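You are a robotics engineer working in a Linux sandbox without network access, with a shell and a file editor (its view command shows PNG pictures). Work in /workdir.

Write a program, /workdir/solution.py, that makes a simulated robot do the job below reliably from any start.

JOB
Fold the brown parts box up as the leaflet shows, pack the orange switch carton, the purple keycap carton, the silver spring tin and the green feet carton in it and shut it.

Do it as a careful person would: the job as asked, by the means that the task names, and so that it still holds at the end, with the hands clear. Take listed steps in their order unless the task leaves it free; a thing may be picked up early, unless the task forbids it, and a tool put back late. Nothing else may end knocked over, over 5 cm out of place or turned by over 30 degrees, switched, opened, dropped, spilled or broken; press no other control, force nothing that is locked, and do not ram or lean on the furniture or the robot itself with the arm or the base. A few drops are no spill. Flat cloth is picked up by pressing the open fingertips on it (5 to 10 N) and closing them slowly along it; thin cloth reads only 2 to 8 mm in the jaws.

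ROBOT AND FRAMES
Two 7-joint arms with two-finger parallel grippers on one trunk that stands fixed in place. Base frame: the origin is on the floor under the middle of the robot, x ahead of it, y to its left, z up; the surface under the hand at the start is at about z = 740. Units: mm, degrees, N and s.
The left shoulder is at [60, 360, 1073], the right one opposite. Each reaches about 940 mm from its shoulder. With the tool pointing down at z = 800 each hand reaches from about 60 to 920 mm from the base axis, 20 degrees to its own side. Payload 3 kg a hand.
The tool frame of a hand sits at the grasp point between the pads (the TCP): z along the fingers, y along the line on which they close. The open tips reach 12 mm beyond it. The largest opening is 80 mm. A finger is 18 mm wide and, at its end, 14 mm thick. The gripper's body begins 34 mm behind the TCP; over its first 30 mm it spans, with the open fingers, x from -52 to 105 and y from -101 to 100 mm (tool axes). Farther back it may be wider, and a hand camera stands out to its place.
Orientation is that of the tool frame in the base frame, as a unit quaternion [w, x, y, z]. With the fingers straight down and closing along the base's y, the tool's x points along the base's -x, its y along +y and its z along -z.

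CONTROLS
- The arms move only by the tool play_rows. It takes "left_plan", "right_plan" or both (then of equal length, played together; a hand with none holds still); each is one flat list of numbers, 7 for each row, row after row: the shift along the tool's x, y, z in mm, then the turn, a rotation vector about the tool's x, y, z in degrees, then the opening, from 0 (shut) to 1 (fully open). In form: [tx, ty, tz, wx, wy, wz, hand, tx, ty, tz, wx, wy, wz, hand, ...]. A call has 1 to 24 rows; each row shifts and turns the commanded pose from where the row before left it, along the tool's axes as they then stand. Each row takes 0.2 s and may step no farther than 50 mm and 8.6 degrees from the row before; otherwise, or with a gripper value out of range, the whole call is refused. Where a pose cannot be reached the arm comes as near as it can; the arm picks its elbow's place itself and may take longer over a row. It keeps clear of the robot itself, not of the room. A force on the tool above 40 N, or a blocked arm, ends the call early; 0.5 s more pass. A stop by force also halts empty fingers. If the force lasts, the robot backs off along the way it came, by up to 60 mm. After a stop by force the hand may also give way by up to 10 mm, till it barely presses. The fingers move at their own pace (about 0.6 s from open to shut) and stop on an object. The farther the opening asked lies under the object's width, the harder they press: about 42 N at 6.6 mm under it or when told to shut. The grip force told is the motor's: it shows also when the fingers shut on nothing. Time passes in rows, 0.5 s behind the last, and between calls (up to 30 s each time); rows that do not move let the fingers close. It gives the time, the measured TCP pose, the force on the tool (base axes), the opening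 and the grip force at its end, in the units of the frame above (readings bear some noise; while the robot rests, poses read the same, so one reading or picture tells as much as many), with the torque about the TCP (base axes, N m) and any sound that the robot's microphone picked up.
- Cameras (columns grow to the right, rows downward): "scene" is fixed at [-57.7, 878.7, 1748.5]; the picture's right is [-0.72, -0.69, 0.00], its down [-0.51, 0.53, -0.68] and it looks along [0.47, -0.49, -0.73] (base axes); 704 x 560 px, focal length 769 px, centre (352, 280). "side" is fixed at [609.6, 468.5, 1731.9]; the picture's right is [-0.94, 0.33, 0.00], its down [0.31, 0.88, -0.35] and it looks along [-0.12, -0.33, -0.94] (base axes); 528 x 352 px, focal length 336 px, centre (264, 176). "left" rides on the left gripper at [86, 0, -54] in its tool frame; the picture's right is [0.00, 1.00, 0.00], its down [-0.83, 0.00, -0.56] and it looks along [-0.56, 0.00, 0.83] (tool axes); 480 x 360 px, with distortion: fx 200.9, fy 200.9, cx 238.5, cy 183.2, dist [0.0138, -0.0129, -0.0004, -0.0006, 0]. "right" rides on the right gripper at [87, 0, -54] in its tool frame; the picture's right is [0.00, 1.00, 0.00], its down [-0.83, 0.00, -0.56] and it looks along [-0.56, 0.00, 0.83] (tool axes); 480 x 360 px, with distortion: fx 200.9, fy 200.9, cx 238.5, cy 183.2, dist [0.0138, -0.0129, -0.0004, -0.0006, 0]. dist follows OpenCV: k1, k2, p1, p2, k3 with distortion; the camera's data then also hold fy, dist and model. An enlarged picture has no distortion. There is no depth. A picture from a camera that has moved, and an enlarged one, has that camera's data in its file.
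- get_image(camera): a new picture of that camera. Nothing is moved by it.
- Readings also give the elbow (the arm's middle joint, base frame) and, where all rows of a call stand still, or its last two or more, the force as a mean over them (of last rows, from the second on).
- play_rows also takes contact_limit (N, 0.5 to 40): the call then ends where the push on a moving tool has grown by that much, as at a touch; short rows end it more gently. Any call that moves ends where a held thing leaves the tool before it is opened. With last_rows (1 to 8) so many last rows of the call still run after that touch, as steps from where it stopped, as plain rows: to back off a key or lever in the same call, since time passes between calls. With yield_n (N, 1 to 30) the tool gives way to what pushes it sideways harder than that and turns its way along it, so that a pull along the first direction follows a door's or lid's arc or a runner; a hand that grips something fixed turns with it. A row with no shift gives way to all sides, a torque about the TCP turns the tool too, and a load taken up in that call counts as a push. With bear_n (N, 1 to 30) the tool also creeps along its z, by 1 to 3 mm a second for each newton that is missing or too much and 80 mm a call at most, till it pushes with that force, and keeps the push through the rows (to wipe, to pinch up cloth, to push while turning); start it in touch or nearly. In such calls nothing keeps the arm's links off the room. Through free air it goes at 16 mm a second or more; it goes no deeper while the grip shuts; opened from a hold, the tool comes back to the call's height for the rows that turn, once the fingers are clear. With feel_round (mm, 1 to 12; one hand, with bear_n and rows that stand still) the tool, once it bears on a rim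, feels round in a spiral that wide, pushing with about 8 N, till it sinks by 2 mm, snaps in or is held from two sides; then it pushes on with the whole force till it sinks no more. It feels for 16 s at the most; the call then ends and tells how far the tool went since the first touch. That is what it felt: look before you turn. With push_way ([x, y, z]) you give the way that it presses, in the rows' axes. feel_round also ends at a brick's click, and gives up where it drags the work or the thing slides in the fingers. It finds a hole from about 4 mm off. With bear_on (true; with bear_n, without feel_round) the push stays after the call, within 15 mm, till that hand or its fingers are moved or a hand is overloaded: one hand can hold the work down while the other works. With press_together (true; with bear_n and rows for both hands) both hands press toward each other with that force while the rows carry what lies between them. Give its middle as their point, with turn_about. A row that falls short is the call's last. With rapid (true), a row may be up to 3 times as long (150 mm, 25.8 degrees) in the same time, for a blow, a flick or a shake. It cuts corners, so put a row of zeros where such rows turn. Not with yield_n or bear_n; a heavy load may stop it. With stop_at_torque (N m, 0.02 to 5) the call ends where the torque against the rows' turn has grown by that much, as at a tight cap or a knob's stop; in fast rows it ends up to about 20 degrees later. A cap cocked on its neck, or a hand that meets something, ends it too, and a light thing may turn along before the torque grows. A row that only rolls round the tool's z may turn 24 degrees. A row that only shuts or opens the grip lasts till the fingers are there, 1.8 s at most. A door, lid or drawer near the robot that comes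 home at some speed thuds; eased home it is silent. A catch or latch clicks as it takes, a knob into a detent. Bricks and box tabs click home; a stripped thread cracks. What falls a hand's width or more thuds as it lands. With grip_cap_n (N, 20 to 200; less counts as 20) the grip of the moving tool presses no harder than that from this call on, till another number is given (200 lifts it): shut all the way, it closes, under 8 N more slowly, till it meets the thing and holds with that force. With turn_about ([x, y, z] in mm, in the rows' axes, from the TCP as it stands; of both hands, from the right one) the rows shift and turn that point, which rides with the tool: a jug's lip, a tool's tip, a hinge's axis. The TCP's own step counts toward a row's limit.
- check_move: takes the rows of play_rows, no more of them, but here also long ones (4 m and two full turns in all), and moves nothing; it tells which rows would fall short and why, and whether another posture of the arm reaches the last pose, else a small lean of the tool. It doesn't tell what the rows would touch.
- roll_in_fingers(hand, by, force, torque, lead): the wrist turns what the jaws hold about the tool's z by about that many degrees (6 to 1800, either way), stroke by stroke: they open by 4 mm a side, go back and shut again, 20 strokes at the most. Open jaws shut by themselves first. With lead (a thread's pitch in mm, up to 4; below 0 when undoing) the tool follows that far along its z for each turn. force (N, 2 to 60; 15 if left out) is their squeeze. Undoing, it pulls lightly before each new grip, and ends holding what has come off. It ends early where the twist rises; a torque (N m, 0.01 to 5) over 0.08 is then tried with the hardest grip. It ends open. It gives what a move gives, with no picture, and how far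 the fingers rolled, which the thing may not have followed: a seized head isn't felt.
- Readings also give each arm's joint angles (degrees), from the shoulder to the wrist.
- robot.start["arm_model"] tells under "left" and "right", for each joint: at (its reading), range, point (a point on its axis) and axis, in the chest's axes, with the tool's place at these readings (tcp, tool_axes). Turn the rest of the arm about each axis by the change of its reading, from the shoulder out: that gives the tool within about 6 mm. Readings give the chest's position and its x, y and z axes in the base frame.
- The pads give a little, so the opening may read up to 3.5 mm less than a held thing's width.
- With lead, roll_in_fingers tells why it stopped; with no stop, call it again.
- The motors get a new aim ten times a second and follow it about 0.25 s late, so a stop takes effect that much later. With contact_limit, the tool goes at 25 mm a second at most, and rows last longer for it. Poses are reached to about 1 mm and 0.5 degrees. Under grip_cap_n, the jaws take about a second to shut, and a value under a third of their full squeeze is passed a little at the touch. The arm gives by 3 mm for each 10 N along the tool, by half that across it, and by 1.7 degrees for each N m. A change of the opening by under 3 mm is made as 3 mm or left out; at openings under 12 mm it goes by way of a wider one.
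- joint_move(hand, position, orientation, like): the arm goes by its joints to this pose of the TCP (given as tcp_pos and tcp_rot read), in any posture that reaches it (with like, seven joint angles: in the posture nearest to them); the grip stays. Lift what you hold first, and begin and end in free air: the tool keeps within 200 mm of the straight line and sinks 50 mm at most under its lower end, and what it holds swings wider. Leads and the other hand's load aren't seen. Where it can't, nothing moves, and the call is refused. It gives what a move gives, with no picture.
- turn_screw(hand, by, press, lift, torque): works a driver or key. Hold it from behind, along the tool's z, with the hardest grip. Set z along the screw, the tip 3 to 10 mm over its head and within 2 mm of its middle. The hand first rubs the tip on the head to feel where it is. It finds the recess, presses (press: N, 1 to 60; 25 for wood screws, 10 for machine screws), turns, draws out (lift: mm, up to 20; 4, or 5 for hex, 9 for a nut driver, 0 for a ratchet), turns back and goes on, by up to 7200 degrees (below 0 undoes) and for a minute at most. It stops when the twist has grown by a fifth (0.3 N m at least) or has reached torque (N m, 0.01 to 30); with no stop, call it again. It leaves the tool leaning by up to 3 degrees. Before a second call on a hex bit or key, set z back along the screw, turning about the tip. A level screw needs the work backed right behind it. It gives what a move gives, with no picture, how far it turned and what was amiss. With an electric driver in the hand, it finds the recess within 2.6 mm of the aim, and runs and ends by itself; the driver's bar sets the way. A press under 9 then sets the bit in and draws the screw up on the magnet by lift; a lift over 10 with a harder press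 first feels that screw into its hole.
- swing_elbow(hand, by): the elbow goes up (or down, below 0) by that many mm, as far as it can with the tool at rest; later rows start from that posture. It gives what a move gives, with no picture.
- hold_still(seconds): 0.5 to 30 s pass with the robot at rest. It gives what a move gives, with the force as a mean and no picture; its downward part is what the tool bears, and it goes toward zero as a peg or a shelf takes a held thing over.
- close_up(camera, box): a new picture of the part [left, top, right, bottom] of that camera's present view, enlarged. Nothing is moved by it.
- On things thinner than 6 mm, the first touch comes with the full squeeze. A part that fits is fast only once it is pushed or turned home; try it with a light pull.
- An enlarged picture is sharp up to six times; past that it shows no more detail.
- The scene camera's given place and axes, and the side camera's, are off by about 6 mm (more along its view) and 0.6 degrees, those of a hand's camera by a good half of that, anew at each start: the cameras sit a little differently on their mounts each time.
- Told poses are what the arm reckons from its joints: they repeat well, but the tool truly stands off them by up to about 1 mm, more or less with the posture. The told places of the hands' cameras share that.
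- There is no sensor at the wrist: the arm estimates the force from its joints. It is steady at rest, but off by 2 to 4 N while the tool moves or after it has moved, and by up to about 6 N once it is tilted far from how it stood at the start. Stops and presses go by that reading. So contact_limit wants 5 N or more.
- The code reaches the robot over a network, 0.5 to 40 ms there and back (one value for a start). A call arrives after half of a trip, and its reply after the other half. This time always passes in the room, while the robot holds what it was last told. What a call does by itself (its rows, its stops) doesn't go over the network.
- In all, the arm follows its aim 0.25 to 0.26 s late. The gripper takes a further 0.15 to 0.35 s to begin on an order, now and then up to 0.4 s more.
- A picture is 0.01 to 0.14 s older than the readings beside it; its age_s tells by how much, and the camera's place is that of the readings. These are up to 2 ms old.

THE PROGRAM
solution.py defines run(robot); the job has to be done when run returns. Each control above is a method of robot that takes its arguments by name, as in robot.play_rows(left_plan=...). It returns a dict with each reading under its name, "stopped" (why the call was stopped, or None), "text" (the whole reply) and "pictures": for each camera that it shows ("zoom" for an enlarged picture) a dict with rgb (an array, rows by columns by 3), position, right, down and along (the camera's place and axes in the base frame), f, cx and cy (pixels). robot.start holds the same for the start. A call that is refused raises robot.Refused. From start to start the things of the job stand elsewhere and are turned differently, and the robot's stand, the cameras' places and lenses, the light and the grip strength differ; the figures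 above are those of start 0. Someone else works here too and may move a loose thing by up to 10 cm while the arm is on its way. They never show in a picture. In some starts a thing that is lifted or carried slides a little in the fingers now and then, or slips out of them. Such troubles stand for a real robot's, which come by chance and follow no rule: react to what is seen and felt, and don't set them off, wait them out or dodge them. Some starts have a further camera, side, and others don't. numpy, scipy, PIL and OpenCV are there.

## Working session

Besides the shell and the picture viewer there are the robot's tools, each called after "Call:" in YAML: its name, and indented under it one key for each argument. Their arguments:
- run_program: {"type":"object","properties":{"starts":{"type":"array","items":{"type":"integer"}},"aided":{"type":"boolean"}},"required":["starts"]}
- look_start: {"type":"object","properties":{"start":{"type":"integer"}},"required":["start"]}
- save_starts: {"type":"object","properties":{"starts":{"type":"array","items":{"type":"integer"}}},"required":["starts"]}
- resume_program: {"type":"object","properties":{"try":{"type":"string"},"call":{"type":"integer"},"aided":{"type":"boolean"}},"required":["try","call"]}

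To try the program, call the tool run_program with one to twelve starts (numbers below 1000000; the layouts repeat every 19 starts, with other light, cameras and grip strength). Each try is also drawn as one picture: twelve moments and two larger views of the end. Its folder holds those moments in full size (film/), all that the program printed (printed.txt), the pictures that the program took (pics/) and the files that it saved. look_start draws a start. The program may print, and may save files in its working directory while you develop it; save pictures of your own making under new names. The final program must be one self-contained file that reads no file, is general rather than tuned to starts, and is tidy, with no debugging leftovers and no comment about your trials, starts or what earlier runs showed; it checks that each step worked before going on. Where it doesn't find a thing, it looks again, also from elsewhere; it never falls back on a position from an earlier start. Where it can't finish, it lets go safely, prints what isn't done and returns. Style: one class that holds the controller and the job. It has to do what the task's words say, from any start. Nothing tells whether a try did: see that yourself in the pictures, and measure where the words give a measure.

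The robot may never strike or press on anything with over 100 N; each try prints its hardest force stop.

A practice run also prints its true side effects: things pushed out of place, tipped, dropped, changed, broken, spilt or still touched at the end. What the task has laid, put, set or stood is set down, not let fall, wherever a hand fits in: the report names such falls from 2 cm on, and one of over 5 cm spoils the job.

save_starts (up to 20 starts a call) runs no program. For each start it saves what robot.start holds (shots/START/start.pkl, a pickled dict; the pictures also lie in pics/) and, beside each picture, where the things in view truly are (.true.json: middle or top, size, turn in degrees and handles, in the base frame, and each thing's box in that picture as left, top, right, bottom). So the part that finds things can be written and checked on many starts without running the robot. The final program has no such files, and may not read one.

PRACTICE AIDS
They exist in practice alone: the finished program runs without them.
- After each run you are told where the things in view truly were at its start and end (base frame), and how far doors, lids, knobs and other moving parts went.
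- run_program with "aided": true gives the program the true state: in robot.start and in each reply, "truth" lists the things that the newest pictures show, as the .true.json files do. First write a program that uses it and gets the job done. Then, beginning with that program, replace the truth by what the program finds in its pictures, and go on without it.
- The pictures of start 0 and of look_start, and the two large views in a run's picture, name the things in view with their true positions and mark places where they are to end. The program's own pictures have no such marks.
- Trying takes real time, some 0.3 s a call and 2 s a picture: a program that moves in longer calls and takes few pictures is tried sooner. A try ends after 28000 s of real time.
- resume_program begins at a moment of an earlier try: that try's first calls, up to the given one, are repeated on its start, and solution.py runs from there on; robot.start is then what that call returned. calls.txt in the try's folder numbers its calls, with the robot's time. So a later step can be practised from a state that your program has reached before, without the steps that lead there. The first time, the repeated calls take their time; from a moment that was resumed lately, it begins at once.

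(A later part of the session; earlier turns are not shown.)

```bash
cd /workdir; wc -l src/*.py dev/*.py; cat src/a_head.py src/b_motion.py
```

```text
   151 src/a_head.py
   146 src/b_motion.py
   254 src/c_vision.py
   108 src/d_watch.py
   318 src/e_fold.py
    67 src/f_pack.py
    90 src/g_shut.py
    32 dev/e1.py
     7 dev/e10.py
    16 dev/e11.py
    14 dev/e12.py
    16 dev/e13.py
    20 dev/e14.py
    13 dev/e15.py
     7 dev/e16.py
     7 dev/e17.py
     3 dev/e18.py
    11 dev/e19.py
    13 dev/e2.py
     5 dev/e20.py
    15 dev/e21.py
     7 dev/e22.py
    13 dev/e23.py
    16 dev/e24.py
    12 dev/e25.py
     6 dev/e26.py
    18 dev/e27.py
    18 dev/e28.py
    12 dev/e29.py
    19 dev/e3.py
    19 dev/e30.py
    14 dev/e31.py
    15 dev/e32.py
    22 dev/e33.py
    22 dev/e34.py
    24 dev/e35.py
    24 dev/e36.py
    25 dev/e4.py
    25 dev/e5.py
    13 dev/e6.py
     8 dev/e7.py
    15 dev/e8.py
    13 dev/e9.py
    48 dev/kin.py
   104 dev/lib.py
    68 dev/prims.py
    63 dev/prims2.py
   140 dev/prims3.py
    91 dev/wrap.py
  2187 total
"""Fold the brown parts box, pack the four parts in it and shut it.

The hand cameras find the box by fitting a jointed model of the blank to its outline. The same fit
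tells after each step how far each panel stands, so a step is repeated until it is seen to be done.

Box frame: origin on the table under the middle of the floor, X along the long wall, Y toward the lid.
A pose is (TCP position, tool axes as columns, opening in mm). Lengths are in mm, angles in degrees.
"""
import itertools
from collections import namedtuple
from functools import partial

import cv2
import numpy as np
from scipy.ndimage import gaussian_filter
from scipy.spatial.transform import Rotation

X, Y, Z = np.eye(3)
TABLE = 740.0
CARD = 3.0
HANDS = {'left': 1, 'right': -1}
TIP = 12.0
OPEN = 80.0


def vec(*values):
    return np.array(values, float)


def other(hand):
    return 'right' if hand == 'left' else 'left'


def circle(angle):
    return vec(np.cos(np.radians(angle)), np.sin(np.radians(angle)))


def heading(azimuth):
    return vec(*circle(azimuth), 0)


def wrap(angle, middle=0):
    return (angle - middle + 180) % 360 + middle - 180


def rot(axis, angle=1.0):
    return cv2.Rodrigues(np.radians(angle) * np.asarray(axis, float))[0]


def rotvec(R):
    return np.degrees(Rotation.from_matrix(R).as_rotvec())


def tool(camera, toward=0, lean=0):
    """Fingers down, the camera at the azimuth `camera`, the body leaning to the azimuth `toward`."""
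    return rot(heading(toward + 90), lean) @ rot(Z, camera) @ np.diag([1.0, -1, -1])


def tip(point, R, opening, x=0.0, y=0.0):
    """The pose that puts the spot (x, y) of the fingertips' plane at `point`."""
    return np.asarray(point, float) - R @ vec(x, y, TIP), R, opening


def pad(point, R, opening, finger):
    """The pose that puts the pad's end of the finger at the azimuth `finger` at `point`."""
    return tip(point, R, opening, y=np.sign(R[:, 1] @ heading(finger)) * opening / 2)


def against(point, normal, R):
    """The pose in which the shut fingertips touch the card at `point` from the side `normal`."""
    corners = np.array([(x, y, 0) for x in (-8.5, 8.5) for y in (-13, 13)]) @ R.T
    return tip(point + normal * (CARD / 2 - 0.4 - (corners @ normal).min()), R, 0)


def shifted(pose, by, opening=None):
    return pose[0] + by, pose[1], pose[2] if opening is None else opening


def prism(outline, bottom, top):
    return np.array([(x, y, z) for z in (bottom, top) for x, y in outline], float)


def block(xs, ys, zs):
    return np.array(list(itertools.product(xs, ys, zs)), float)


def blank():
    """For each panel: its parent, a point of its crease, the azimuth it points to, its corners."""
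    def strip(x0, y0, x1, y1):
        return [(-x0, y0), (x0, y0), (x1, y1), (-x1, y1)]

    panels = {
        'floor': (None, (0, 0), 0, strip(96.5, -61.5, 96.5, 61.5)),
        'front wall': ('floor', (0, -61.5), 270, strip(96.5, -61.5, 96.5, -110.8)),
        'wall top': ('front wall', (0, -110.8), 270, strip(93, -110.8, 93, -117.5)),
        'inner wall': ('wall top', (0, -117.5), 270, strip(93.3, -117.5, 91, -163)),
        'back wall': ('floor', (0, 61.5), 90, strip(96.5, 61.5, 96.5, 110.5)),
        'lid': ('back wall', (0, 110.5), 90, strip(92, 110.5, 92, 223.5)),
        'lid flap': ('lid', (0, 223.5), 90, strip(87.6, 223.5, 76, 264.2))}
    for side, s in (('left', -1), ('right', 1)):
        half = {
            'side': ('floor', (96.5, 0), 90 - 90 * s, [(96.5, -58), (145.4, -58), (145.4, 58), (96.5, 58)]),
            'tab': ('inner wall', (53, -163), 270, [(36, -163), (70, -163), (69, -165.8), (37, -165.8)]),
            'front ear': (f'{side} side', (121, -58), 270,
                          [(98.5, -58), (143.7, -58), (143.7, -97.5), (133.5, -116.8), (98.5, -116.8)]),
            'back ear': (f'{side} side', (121, 58), 90,
                         [(98.5, 58), (143.7, 58), (143.7, 95), (133.8, 114), (98.5, 114)]),
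            'lid wing': ('lid', (92, 167), 90 - 90 * s,
                         [(92, 115.8), (106.5, 123), (119, 137), (133, 161), (133, 201.2), (92, 217.2)])}
        for name, (parent, (x, y), azimuth, outline) in half.items():
            panels[f'{side} {name}'] = parent, (s * x, y), azimuth, [(s * x, y) for x, y in outline]
    return {name: (parent, vec(*crease, CARD / 2), azimuth, prism(outline, 0, CARD))
            for name, (parent, crease, azimuth, outline) in panels.items()}


def gripper(opening):
    """The blocks that enclose a hand, in its tool frame."""
    fingers = [block((-x, x), (s * opening / 2, s * (opening / 2 + y)), z)
               for s in (-1, 1) for x, y, z in ((9, 14, (-6, TIP)), (11, 26, (-34, -6)))]
    return fingers + [block((-21, 21), (-101, 101), (-112, -34))]


PANELS = blank()
CREASES = [name for name in PANELS if name != 'floor' and 'tab' not in name]
LOCKED = {'front wall': 89.5, 'wall top': 80, 'inner wall': 99, 'left side': 89, 'right side': 89,
          'left front ear': 89.5, 'right front ear': 89.5}

# size: along the tool's x, between the fingers, height; hues: the colour's range; place and turn: in the box
Part = namedtuple('Part', 'size hues place turn')
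PARTS = {'orange switch carton': Part((76, 38, 20), (3, 26), (0, 25), 180),
         'purple keycap carton': Part((40, 62, 19), (248, 300), (0, -21), 270),
         'silver spring tin': Part((42, 42, 18), None, (63.5, -2), 0),
         'green feet carton': Part((36, 44, 18), (110, 165), (-63, 0), 180)}


def top_face(name, x, y, yaw, level=TABLE + CARD):
    """The corners of a part's top, which is well lit wherever the part lies."""
    (length, width, height), hues, *_ = PARTS[name]
    if hues:
        corners = block((-length / 2, length / 2), (-width / 2, width / 2), [0])
    else:
        corners = np.array([width / 2 * heading(azimuth) for azimuth in range(0, 360, 20)])
    return corners @ rot(Z, yaw).T + vec(x, y, level + height)


class Setback(Exception):
    """A step did not go as planned and may be tried again."""


class Impasse(Exception):
    """The job cannot be finished."""


class BoxPacker:
    def __init__(self, robot):
        self.robot = robot
        self.readings = dict(robot.start)
        self.aim = {hand: self.measured(hand) for hand in HANDS}
        self.clicks = 0
        self.mount = {hand: np.zeros(6) for hand in HANDS}
        self.white = {}
        self.edge = self.leaflet = self.tray = self.tray_middle = None
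        self.tried = []
        self.untouched = True
        self.box = None
        self.angle = dict.fromkeys(CREASES, 0.0)
        self.locked = ()
        self.packed = set()

    # ---------------------------------------------------------------- moving

    def call(self, control, **arguments):
        try:
            reply = getattr(self.robot, control)(**arguments)
        except self.robot.Refused as why:
            raise Setback(f'{control} was refused: {why}') from None
        self.readings.update(reply)
        self.clicks += str(reply.get('heard')).count('click')
        return reply

    def wait(self, seconds):
        self.call('hold_still', seconds=seconds)

    def measured(self, hand):
        w, *xyz = self.readings[f'{hand}_tcp_rot']
        return (vec(*self.readings[f'{hand}_tcp_pos']), Rotation.from_quat([*xyz, w]).as_matrix(),
                float(np.clip(self.readings[f'{hand}_gripper_width'], 0, OPEN)))

    def width(self, hand):
        return self.measured(hand)[2]

    def lag(self, hand):
        """How far the hand stands off its aim, in box axes: the arm gives to what pushes it."""
        return rot(Z, -self.box[2]) @ (self.measured(hand)[0] - self.aim[hand][0])

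    def resync(self, hand):
        self.aim[hand] = *self.measured(hand)[:2], self.aim[hand][2]

    def at(self, point, box=None):
        x, y, yaw = self.box if box is None else box
        return vec(x, y, TABLE) + np.asarray(point, float) @ rot(Z, yaw).T

    def to_base(self, pose, box=None):
        return self.at(pose[0], box), rot(Z, (self.box if box is None else box)[2]) @ pose[1], pose[2]

    def to_box(self, pose):
        back = rot(Z, -self.box[2])
        return back @ (pose[0] - self.at((0, 0, 0))), back @ pose[1], pose[2]

    def play(self, ways, step=45.0, may_lose=False, **options):
        """Take each hand through its base-frame poses, in rows of at most `step`."""
        stations = {}
        for hand, way in ways.items():
            stations[hand] = []
            for (p, R, _), (q, S, opening) in zip([self.aim[hand], *way], way):
                turn = rotvec(R.T @ S)
                n = int(max(np.linalg.norm(q - p) / step, np.linalg.norm(turn) / 8.3, 1e-3) + 0.9999)
                stations[hand] += [(p + (q - p) * k / n, R @ rot(turn, k / n), opening) for k in range(1, n + 1)]
        total = max(map(len, stations.values()))
        done = 0
        while done < total:
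            plans = {}
            for hand, way in stations.items():
                plans[f'{hand}_plan'] = plan = []
                for k in range(done, min(done + 24, total)):
                    p, R, _ = self.aim[hand]
                    q, S, opening = self.aim[hand] = way[min(k, len(way) - 1)]
                    plan += [float(v) for v in (*(q - p) @ R, *rotvec(R.T @ S), opening / OPEN)]
            reply = self.call('play_rows', **plans, **options)
            trouble = reply['stopped'] or next((f'{key} {reply[key]}' for key in reply if 'out of reach' in key), None)
            if not trouble:
                done += 24
                continue
            for hand in ways:
                self.resync(hand)
            if not (may_lose and 'left the tool' in trouble):
                raise Setback(trouble)
            done += next(int(word) for word in trouble.split() if word.isdigit())

    def move(self, hand, poses, step=45.0, **options):
        """Take one hand through box-frame poses."""
        self.play({hand: [self.to_base(pose) for pose in poses]}, step, **options)

    def nudge(self, hand, by=(0, 0, 0), opening=None, step=45.0):
        self.play({hand: [shifted(self.aim[hand], vec(*by), opening)]}, step)

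    @staticmethod
    def bearing(hand, point):
        """The distance and the azimuth of a point from the hand's shoulder."""
        x, y = point[0] - 60, point[1] - 360 * HANDS[hand]
        return np.hypot(x, y), np.degrees(np.arctan2(y, x))

    def wrist(self, hand, pose):
        """A base-frame pose as the camera's azimuth, the lean and the wrist's roll from its mid-range."""
        point, R, _ = pose
        axis = np.cross(-Z, R[:, 2])
        lean = axis / max(np.linalg.norm(axis), 1e-9) * np.degrees(np.arccos(np.clip(-R[2, 2], -1, 1)))
        x, y, _ = rot(-lean) @ R[:, 0]
        middle = self.bearing(hand, point - 310 * R[:, 2])[1] + 180 - 45 * HANDS[hand]
        azimuth = wrap(np.degrees(np.arctan2(y, x)), middle)
        return azimuth, lean, azimuth - middle

    def route(self, hand, pose, height):
        """Poses that rise to `height` and cross over to above a base-frame pose, rolling the way the wrist can."""
        here = self.aim[hand]
        a, b = (vec(*p[:2], max(p[2], TABLE + height)) for p in (here[0], pose[0]))
        (azimuth0, lean0, _), (azimuth1, lean1, _) = self.wrist(hand, here), self.wrist(hand, pose)
        turn = abs(azimuth1 - azimuth0) + np.linalg.norm(lean1 - lean0)
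        rows = int(max(np.linalg.norm(b - a) / 44, turn / 8)) + 1
        way = [(a, here[1], here[2])] if a[2] > here[0][2] + 1 else []
        for t in np.linspace(0, 1, rows + 1)[1:]:
            R = rot(lean0 + (lean1 - lean0) * t) @ tool(azimuth0 + (azimuth1 - azimuth0) * t)
            way.append((a + (b - a) * t, R, pose[2]))
        return way

    def travel(self, goals, height=88):
        self.play({hand: self.route(hand, pose, height) for hand, pose in goals.items()})

    def hover(self, hand, pose, height=88):
        """Go over a box-frame pose."""
        self.travel({hand: self.to_base(pose)}, height)

    def rise(self, hand, height=88):
        self.nudge(hand, Z * max(0, TABLE + height - self.aim[hand][0][2]))

    def settle(self, hand):
        """Bring the arm back to its plain posture, elbow up, where the hand stands."""
        point, R, opening = self.aim[hand]
        side = HANDS[hand]
        swing = -side * self.bearing(hand, point - 310 * R[:, 2])[1]
        roll = side * self.wrist(hand, self.aim[hand])[2] - 45
        *xyz, w = Rotation.from_matrix(R).as_quat().tolist()
        reply = self.call('joint_move', hand=hand, position=point.tolist(), orientation=[w, *xyz],
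                          like=[float(swing), 10, 0, 115, 0, 60, float(roll)])
        if reply['stopped']:
            self.resync(hand)
            raise Setback(reply['stopped'])
```

```bash
cd /workdir; cat src/d_watch.py src/e_fold.py
```

```text
    # ---------------------------------------------------------------- keeping track of the box

    def lookout(self, hand, middle=None, camera=90, toward=90, lean=15, offset=(0, 190)):
        """A pose high on the hand's own side from which its camera sees the box; given for the left hand."""
        side = HANDS[hand]
        x, y = np.clip(self.at((0, 45, 0))[:2] if middle is None else middle, (420, 60), (620, 330))
        return vec(x + offset[0], y + side * offset[1], TABLE + 230), tool(side * camera, side * toward, lean), OPEN

    def look(self, **how):
        self.travel({hand: self.lookout(hand, **how) for hand in HANDS}, 130)
        return [self.photograph(hand) for hand in HANDS]

    def stand_aside(self, hand):
        self.travel({hand: self.lookout(hand, (450, 220), offset=(0, 370))}, 130)

    def survey(self):
        """Find the flat blank, and from it the errors of the cameras' mounts and the free part of the table."""
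        for middle in ((520, 200), (520, 200), (460, 60), (600, 330), (600, 60), (460, 330)):
            views = self.look(middle=middle)
            self.box = self.search_box(views)
            for hand in HANDS:
                self.settle(hand)
            views = (self.look() + self.look(camera=180, toward=60, lean=25, offset=(-30, 140))
                     + self.look(camera=0, toward=130, lean=30, offset=(20, 140)))
            values, tally = self.fit(views, lambda values: self.panels(values, self.angle),
                                     [*self.box, *np.zeros(12)], [20, 20, 5, *[4, 4, 4, 0.5, 0.5, 0.5] * 2],
                                     reaches=(14, 9, 6, 4, 3, 3), mounts=True)
            if (tally[:, 0] > 0.6 * tally[:, 1] + 20).all():
                self.box = values[:3]
                self.measure_table(views)
                return
            self.mount = {hand: np.zeros(6) for hand in HANDS}
        raise Impasse('the flat blank was not found')

    def measure_table(self, views):
        """Where the table's front edge is, and how near the leaflet and the tray come."""
        xs, ys = np.arange(150, 1000, 5), np.arange(-400, 520, 5)
        spots = block(xs, ys, [TABLE]).reshape(len(xs), len(ys), 3)
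        taken, blue = np.zeros((2, *spots.shape[:2]), bool)
        for view in views:
            rgb = self.sample(view, view['rgb'], spots) / self.white[view['hand']]
            warmth = (rgb[..., 0] - rgb[..., 2]) / (rgb.sum(-1) + 0.05)
            own = cv2.dilate(self.silhouette(view, self.panels(self.box, self.angle)), np.ones((9, 9), np.uint8))
            seen = self.visible(view, spots) & (self.sample(view, own, spots) == 0)
            taken |= seen & ((np.abs(warmth) > 0.08) | (rgb.max(-1) < 0.35))
            blue |= seen & (warmth < -0.15) & (rgb[..., 2] > 0.2)
        taken, blue = (cv2.morphologyEx(m.astype(np.uint8), cv2.MORPH_OPEN, np.ones((3, 3))) > 0 for m in (taken, blue))
        across = (taken & ~blue)[:, (ys > 40) & (ys < 400)].T
        self.edge = np.percentile([xs[row & (xs < 480)].max(initial=150) for row in across], 75)
        self.leaflet = np.percentile([xs[row & (xs > self.edge + 400)].min(initial=1000) for row in across], 15) - 25
        tray = spots[blue & (xs[:, None] > self.edge) & (xs[:, None] < self.leaflet) & (ys < 200)][:, :2]
        self.tray = tray[:, 1].max(initial=-100)
        self.tray_middle = np.median(tray, 0) if len(tray) else vec(520, -170)

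    def inspect(self, worked=()):
        """Look at the box from both sides and update its place and its angles, above all those just worked on."""
        for middle in (None, None, (520, 200), (460, 60), (600, 330)):
            views = self.look(middle=middle)
            for attempt in range(3):
                if attempt == 1:
                    self.box = self.search_box(views)
                self.box = self.fit_box(views, (15, 15, 6), (16, 10, 6, 3))[0]
                for name in worked if attempt < 2 else CREASES:
                    self.angle[name] = min(range(0, 121, 5), key=lambda a: self.mismatch(views, {name: a})
                                           + abs(a - self.angle[name]))
                self.box, angle, (found, sought) = self.fit_box(views, reaches=(5, 3, 3))
                if found > 0.7 * sought + 40:
                    self.angle.update(angle)
                    for hand in HANDS:
                        self.settle(hand)
                    return
        raise Impasse('the box was lost from sight')

    def approach(self, hand, pose, height=88):
        """Go over a box-frame pose and, before a step first touches the box, make sure that it has not moved."""
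        self.hover(hand, pose, height)
        if self.untouched:
            box, _, (found, sought) = self.fit_box([self.photograph(which) for which in HANDS], (2, 2, 0.7))
            if found < 0.4 * sought or np.linalg.norm(box - self.box) > 3:
                raise Setback('the box has moved')
            self.untouched = False

    def achieve(self, what, done, work, tries=4):
        """Repeat a step, which gives the panels it works on, until the box is seen to be as `done` asks."""
        for _ in range(tries):
            if done():
                return
            before, self.untouched = dict(self.angle), True
            try:
                work()
            except Setback as why:
                print(f'{what}: {why}')
                self.let_go()
            self.inspect([name for name in CREASES if self.angle[name] != before[name]])
        if not done():
            raise Impasse(f'could not {what}')

    def let_go(self):
        """Open the fingers where they are and lift both hands clear, the left one first."""
        for hand in HANDS:
            for by, opening in ((0, max(self.width(hand), min(OPEN, self.width(hand) + 14))), (15, None), (70, None)):
                try:
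                    if self.aim[hand][0][2] < TABLE + 225 or not by:
                        self.nudge(hand, by * Z, opening, step=10)
                except Setback as why:
                    print(f'while letting go: {why}')
            self.resync(hand)

    # ---------------------------------------------------------------- holding and moving the box

    def strain(self, hand, pose):
        """How near a base-frame pose comes to the limits of the arm; over 0 it is hardly within them."""
        reach = np.linalg.norm(pose[0] - 310 * pose[1][:, 2] - vec(60, 360 * HANDS[hand], 1073))
        return max(reach - 780, 300 - reach, 3 * (abs(self.wrist(hand, pose)[2]) - 155))

    @staticmethod
    def pinning(x, y):
        """The pose in which the fingertips touch the flat card at (x, y), leaning away from its middle."""
        outward = 0 if x > 0 else 180
        return tip((x, y, CARD + 2.2), tool(outward, outward, 15), 48)

    def pin(self, hand, pose):
        self.approach(hand, pose)
        self.move(hand, [shifted(pose, 4 * Z)])
        self.move(hand, [shifted(pose, -0.5 * Z)], 1)
        self.move(hand, [shifted(pose, -10 * Z)], 2)

    def unpin(self, hand, height=88):
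        self.nudge(hand, 14 * Z, step=3)
        self.rise(hand, height)

    @staticmethod
    def on_side(s, tilt, y=0, lean=0, camera=270):
        """The pose that pinches the side wall at s, which stands at the angle `tilt`."""
        out, up = 25 * circle(tilt)
        return tip((s * (96.5 + out), y, CARD / 2 + up), rot(Y, s * (90 - tilt)) @ tool(camera, 90, lean), 0)

    @staticmethod
    def on_front(camera=0):
        return tip((0, -58.2, 27), tool(camera), 0)

    def pinch(self, hand, pose, thickness=CARD, opening=48, press=0):
        """Come down along the fingers round a wall, grip it and press it down by `press`."""
        back = shifted(pose, -35 * pose[1][:, 2], opening)
        self.approach(hand, back)
        self.move(hand, [back, shifted(pose, 0, opening)], 25)
        self.move(hand, [pose])
        if not max(0.6, thickness - 4) < self.width(hand) < thickness + 4:
            raise Setback('the fingers missed the card')
        if press:
            self.move(hand, [shifted(pose, -press * Z)], 1.5)

    def unpinch(self, hand, opening=40, press=0):
        if press:
            self.nudge(hand, press * Z)
        self.nudge(hand, opening=opening)
        self.nudge(hand, -40 * self.aim[hand][1][:, 2])
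        self.rise(hand)

    def is_at(self, place):
        return np.abs(self.box[:2] - place[:2]).max() < 15 and abs(wrap(self.box[2] - place[2])) < 6

    def slide(self, place, grips, thickness):
        """Slide the box toward a place by the (hand, pose) that gets it farthest, clear of leaflet and tray."""
        middle = vec(0, 45, 0)
        a, b = self.at(middle), self.at(middle, place)
        stations = []
        for t in np.linspace(0, 1, 31):
            yaw = self.box[2] + t * wrap(place[2] - self.box[2])
            box = vec(*(a + (b - a) * t - rot(Z, yaw) @ middle)[:2], yaw)
            corners = np.vstack(self.panels(box, self.angle))
            dodge = vec(min(0, self.leaflet - corners[:, 0].max()), max(0, self.tray + 12 - corners[:, 1].min()), 0)
            stations.append(box + dodge * min(1, 6 * t))

        def within_reach(grip):
            hand, pose = grip
            return list(itertools.takewhile(lambda box: self.strain(hand, self.to_base(pose, box)) < 0, stations))

        hand, pose = grip = max(grips, key=lambda grip: len(within_reach(grip)))
        way = within_reach(grip)
        if len(way) < 2:
            raise Impasse('the box is out of reach')
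        self.stand_aside(other(hand))
        self.pinch(hand, pose, thickness)
        self.play({hand: [self.to_base(shifted(pose, 3 * Z), box) for box in way]}, 15)
        self.box = way[-1]
        self.unpinch(hand, press=-3)

    def slide_by_side(self, place):
        sides = [(name, s) for name, s in (('left', -1), ('right', 1)) if self.angle[f'{name} side'] > 60]
        self.slide(place, [(hand, self.on_side(s, self.angle[f'{name} side'], camera=camera))
                           for name, s in sides for hand in (name, other(name)) for camera in (270, 90)], CARD)

    def slide_by_front(self, place):
        self.slide(place, [(hand, self.on_front(camera)) for hand in ('right', 'left') for camera in (0, 180)], 10)

    # ---------------------------------------------------------------- folding

    def stand_up(self, names):
        """Raise and crease one of these flat panels, with the hands in the roles that give them most room."""
        def room(role):
            name, worker, camera = role
            s, y, length = self.layout(name)
            edge = vec(s * (abs(PANELS[name][1][0]) + length), y, 0)
            outward = 90 - 90 * s
            work = [self.to_base(pose) for pose in (pad(edge + s * 45 * X, tool(camera), OPEN, outward),
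                                                    tip(edge, tool(outward, outward, 15), 0),
                                                    tip((s * 75, y, 25), tool(outward, outward, 15), 0))]
            hold = [self.to_base(self.pinning(-s * x, y)) for x in (68, 30)]
            arms = [np.linspace((60, 360 * HANDS[hand]), (pose[0] - 310 * pose[1][:, 2])[:2], 20)
                    for hand, pose in ((worker, work[2]), (other(worker), hold[1]))]
            apart = np.linalg.norm(arms[0][:, None] - arms[1], axis=2).min()
            strain = max([self.strain(worker, pose) for pose in work] + [self.strain(other(worker), p) for p in hold])
            landing = self.at(edge + s * 20 * X)
            crowded = max(0, self.edge + 10 - landing[0], self.tray + 15 - landing[1], landing[0] + 60 - self.leaflet)
            return (apart - 10 * max(0, strain) - 0.1 * max(strain, -100) - 10 * crowded + 2 * self.angle[name]
                    - 60 * self.tried.count(role[:2]) - 0.1 * abs(self.wrist(worker, work[0])[2]))

        name, worker, camera = max(itertools.product(names, HANDS, (270, 90)), key=room)
        self.tried.append((name, worker))
        s, y, length = self.layout(name)
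        holder, flat = other(worker), self.angle[name] < 28
        self.hover(worker, tip((s * 230, y, 0), tool(camera if flat else 90 - 90 * s), OPEN), 130)
        if flat:
            self.pin(holder, self.pinning(-s * 68, y))
            self.angle[name] = 42
            self.lift_edge(worker, name, camera)
            self.unpin(holder, 30)
        self.pin(holder, self.pinning(-s * 30, min(y, 170)))
        self.angle[name] = 81 if 'side' in name else 90
        self.crease(worker, name)
        self.unpin(holder)

    @staticmethod
    def layout(name):
        """For a side or a wing: the sign of its X, the Y at which it is worked, and its length."""
        _, crease, _, corners = PANELS[name]
        return np.sign(crease[0]), 0 if 'side' in name else 182, 49.2 if 'side' in name else 40.7

    def lift_edge(self, hand, name, camera):
        """Press a pad against the edge of a flat panel and carry the edge up round its crease, twice."""
        s, y, length = self.layout(name)
        outward, crease = 90 - 90 * s, vec(PANELS[name][1][0], y, 0)

        def at(out, up, lean=2.5, opening=OPEN):
            return pad(crease + vec(s * out, 0, up), tool(camera, outward, lean), opening, outward)

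        def arc(radius, angles, **how):
            return [at(radius * circle(a)[0], table + radius * circle(a)[1], **how) for a in angles]

        self.hover(hand, at(length + 45, 0))
        self.move(hand, [at(length + 6, 15), at(length + 6, 5)])
        self.move(hand, [at(length + 6, -1.5)], 1)
        table = self.lag(hand)[2] - 1.5
        radius = length - 4.5
        self.move(hand, [at(length + 6, table - 1), at(radius, table - 1)], 1)
        radius -= np.clip(1.3 * (4.8 - s * self.lag(hand)[0]), 0, 4)
        self.move(hand, [at(radius, table + up) for up in (-1, -1, 1, 3)] + arc(radius, range(8, 41, 4)), 5)
        narrow = {'lean': 6, 'opening': 44}
        self.move(hand, [at(length + 7, 30)] + [at(length + 7, up, **narrow) for up in (30, 30, 8)], 8)
        radius = length - 5.5
        self.move(hand, [at(out, table + 3, **narrow) for out in (length + 6, length, radius)]
                  + arc(radius, range(8, 81, 4), **narrow), 3)
        self.wait(4)
        self.move(hand, arc(radius + 3, (70, 60, 50), **narrow) + [at(length + 5, 0.7 * length, **narrow)], 8)
        self.hover(hand, at(length + 70, 0, opening=0))

    def crease(self, hand, name):
        """Push a raised panel well past upright and hold it there, so that it springs back to upright."""
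        s, y, length = self.layout(name)
        radius, peak = (37, 140) if 'side' in name else (31, 154)
        out, crease = s * X, vec(PANELS[name][1][0], y + 4, CARD / 2)
        R = tool(90 - 90 * s, 90 - 90 * s, 15)

        def swing(angles):
            return [against(crease + radius * (c * out + n * Z), n * out - c * Z, R) for c, n in map(circle, angles)]

        start = against(crease + (length + 2) * out + 0.4 * length * Z, out, R)
        self.hover(hand, shifted(start, 60 * out))
        self.move(hand, [shifted(start, 10 * out + 25 * Z), start])
        self.move(hand, swing(np.linspace(38, peak, 16)), 6)
        self.wait(7)
        self.move(hand, swing(np.linspace(peak, 75, 10)), 10)
        self.rise(hand)

    def fold_ears(self, side):
        """Pinch each ear of a side and turn it in round its crease, while the other hand holds the other side."""
        s, holder = -HANDS[side], other(side)
        c, n = circle(83)
        up, inward = vec(s * c, 0, n), vec(-s * n, 0, c)

        def at(t, angle, opening=0, back=0):
            along = t * Y * circle(angle)[0] + inward * circle(angle)[1]
            R = np.column_stack([-along, np.cross(up, along), -up])
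            return tip(vec(s * 96.5, t * 58, CARD / 2) + 39 * along + (32 + back) * up, R, opening)

        self.pinch(holder, self.on_side(-s, 77), press=3)
        for t, name in ((-1, f'{side} front ear'), (1, f'{side} back ear')):
            start = self.angle[name]
            if start < 65:
                self.pinch(side, at(t, start), opening=32)
                self.angle[name] = 85
                self.move(side, [at(t, a) for a in np.linspace(start, 145, 19)[1:]])
                self.wait(8)
                self.move(side, [at(t, a) for a in np.linspace(145, 85, 9)[1:]])
                self.unpinch(side, 28)
        self.unpinch(holder, press=3)

    def start_front_wall(self):
        """Tip the box over its front crease for a while, so that the front wall stands up a little after."""
        pose = self.on_side(1, 88, lean=20)
        crease = PANELS['front wall'][1]
        way = [(crease + rot(X, a) @ (pose[0] - crease), rot(X, a) @ pose[1], 0) for a in np.linspace(0, 59, 13)]
        self.pinch('right', pose)
        self.angle['front wall'] = 30
        self.move('right', way[1:], 20)
        self.wait(8)
        self.move('right', way[-2::-1], 20)
        self.unpinch('right')

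    def lock_front_wall(self):
        """Roll front wall, wall top and inner wall over the ears with one finger, then squeeze the tabs home."""
        def straddle(y, z, opening, lean=0):
            return pad((50, y, z), tool(0, 270, lean), opening, 90)

        def rolled(total, off=0):
            def way(angle):
                return circle(180 - angle)

            wall = np.interp(total, [28, 60, 100, 130, 150], [28, 48, 70, 84, 89])
            radius = np.interp(total, [28, 60, 100, 130, 160, 190, 215, 270], [26, 33, 36, 32, 31, 34, 39, 41])
            lean, normal = np.interp(total, [190, 250], [25, 0]), -way(total + 90)
            y, z = (vec(-61.5, 1.5) + 49.3 * way(wall) + 6.7 * way((wall + total) / 2) + radius * way(total)
                    + normal * (off + 1.5 + max(0, -13.5 * circle(lean) @ normal)))
            return straddle(y, z, 48 if total < 190 else min(48, (y + 65) / circle(lean)[0]), lean)

        bent = min(230, sum(self.angle[name] for name in ('front wall', 'wall top', 'inner wall')))
        self.pinch('left', self.on_side(-1, 88, y=10, lean=30), press=3)
        entry = [straddle(y, 32, 48, 25) for y in (-180, -160)] if bent < 50 else [rolled(bent, 25), rolled(bent, 8)]
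        self.approach('right', entry[0], 88 if bent < 50 else 130)
        self.angle.update(LOCKED)
        self.clicks = 0
        self.move('right', entry)
        self.move('right', [rolled(total) for total in range(max(40, int(bent)), 246, 5)], 5, may_lose=True)
        for depth in (0, 2, 4):
            for pose in (straddle(-40, 9, 26), straddle(-43, 6, 22), straddle(-58, 4, 0), straddle(-53, 2 - depth, 10)):
                self.move('right', [pose] * 4, 3, may_lose=True)
            if self.clicks > 1:
                break
        self.move('right', [straddle(-44, 14, 28)], 4, may_lose=True)
        self.unpinch('left', press=3)
        self.hover('left', self.to_box(self.lookout('left')))
        self.rise('right')

    @staticmethod
    def on_lid(back, lid, along=113):
        """The point so far along the lid when back wall and lid are folded by these angles."""
        return vec(0, *(vec(61.5, 1.5) + 49 * circle(back) + along * circle(back + lid)))

    def crease_flap(self):
        """Tip the box so that the flap is in the air, take it between the fingers and turn it over."""
        grip, nose = self.on_front(), vec(0, -63, 0)

        def tipped(t, point):
            return nose + rot(X, 50 * t) @ (point - nose) + 75 * min(1, 1.3 * t) * Z

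        def carry(t):
            return tipped(t, grip[0]), rot(X, 50 * t) @ grip[1], 0

        def bite(t, lid, flap, opening=0, back=0, span=161):
            crease = tipped(t, vec(-45, 61.5, 1.5)) + span * vec(0, *circle(lid))
            return tip(crease + (24 + back) * vec(0, *circle(flap)), tool(180, 90, 90 - flap), opening)

        lid = 47.5 + self.angle['back wall'] + 0.7 * self.angle['lid']
        flap = 47 + sum(self.angle[name] for name in ('back wall', 'lid', 'lid flap'))
        self.stand_aside('left')
        self.pinch('right', grip, 10, 40)
        self.angle.update({'back wall': 11, 'lid': 7, 'lid flap': 60})
        self.move('right', [carry(t) for t in np.linspace(0, 1, 12)[1:]], 20)
        way = np.linspace(1, 0, 14)[1:]
        self.hover('left', bite(1, lid, flap, OPEN, 70, 162), 330)
        self.move('left', [bite(1, lid, flap, OPEN, back, 162) for back in (70, 0)], 20)
        self.move('left', [bite(1, lid, flap, span=162)])
        if self.width('left') < 0.6:
            self.move('left', [bite(1, lid, flap, OPEN, back, 162) for back in (0, 0, 0, 70)])
            self.stand_aside('left')
            self.move('right', [carry(t) for t in way], 20)
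            raise Setback('the fingers missed the flap')
        self.play({'right': [self.to_base(carry(t)) for t in way],
                   'left': [self.to_base(bite(t, 62 + (lid - 62) * t, 90 + (flap - 90) * t)) for t in way]}, 48)
        self.wait(4)
        self.move('left', [bite(0, a, np.interp(a, [8, 25], [115, 90])) for a in np.linspace(58, 8, 14)])
        self.wait(5)
        self.move('left', [bite(0, a, np.interp(a, [8, 16], [115, 80])) for a in np.linspace(9, 16, 6)])
        self.unpinch('left')
        self.unpinch('right')

    def fold(self):
        def standing(*names, least):
            return lambda: all(self.angle[name] > least for name in names)

        def bring(place, slide):
            self.achieve('slide the box into place', lambda: self.is_at(place), lambda: slide(place))

        sides = ['left side', 'right side']
        place = vec(min(max(490, self.edge + 175), self.leaflet - 265), max(200, self.tray + 180), -90)
        self.achieve('raise a side', lambda: max(self.angle[name] for name in sides) > 70,
                     lambda: self.stand_up(sides), 6)
        for name in sides:
            bring(place, self.slide_by_side)
            self.achieve(f'raise the {name}', standing(name, least=70), lambda: self.stand_up([name]))
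        for side in HANDS:
            bring(place, self.slide_by_side)
            self.achieve(f'fold the {side} ears in', standing(f'{side} front ear', f'{side} back ear', least=64),
                         lambda: self.fold_ears(side))
        self.achieve('start the front wall', standing('front wall', least=22), self.start_front_wall)
        bring(place, self.slide_by_side)
        self.achieve('lock the front wall', standing('front wall', 'inner wall', least=80), self.lock_front_wall)
        self.angle.update(LOCKED)
        self.locked = LOCKED
        for name in ('left lid wing', 'right lid wing'):
            bring(vec(max(455, self.edge + 85), max(180, self.tray + 175), -90), self.slide_by_front)
            self.achieve(f'raise the {name}', standing(name, least=84), lambda: self.stand_up([name]))
        bring(vec(max(500, self.edge + 140), max(150, self.tray + 135), -25), self.slide_by_front)
        self.achieve('crease the flap', standing('lid flap', least=40), self.crease_flap)
```

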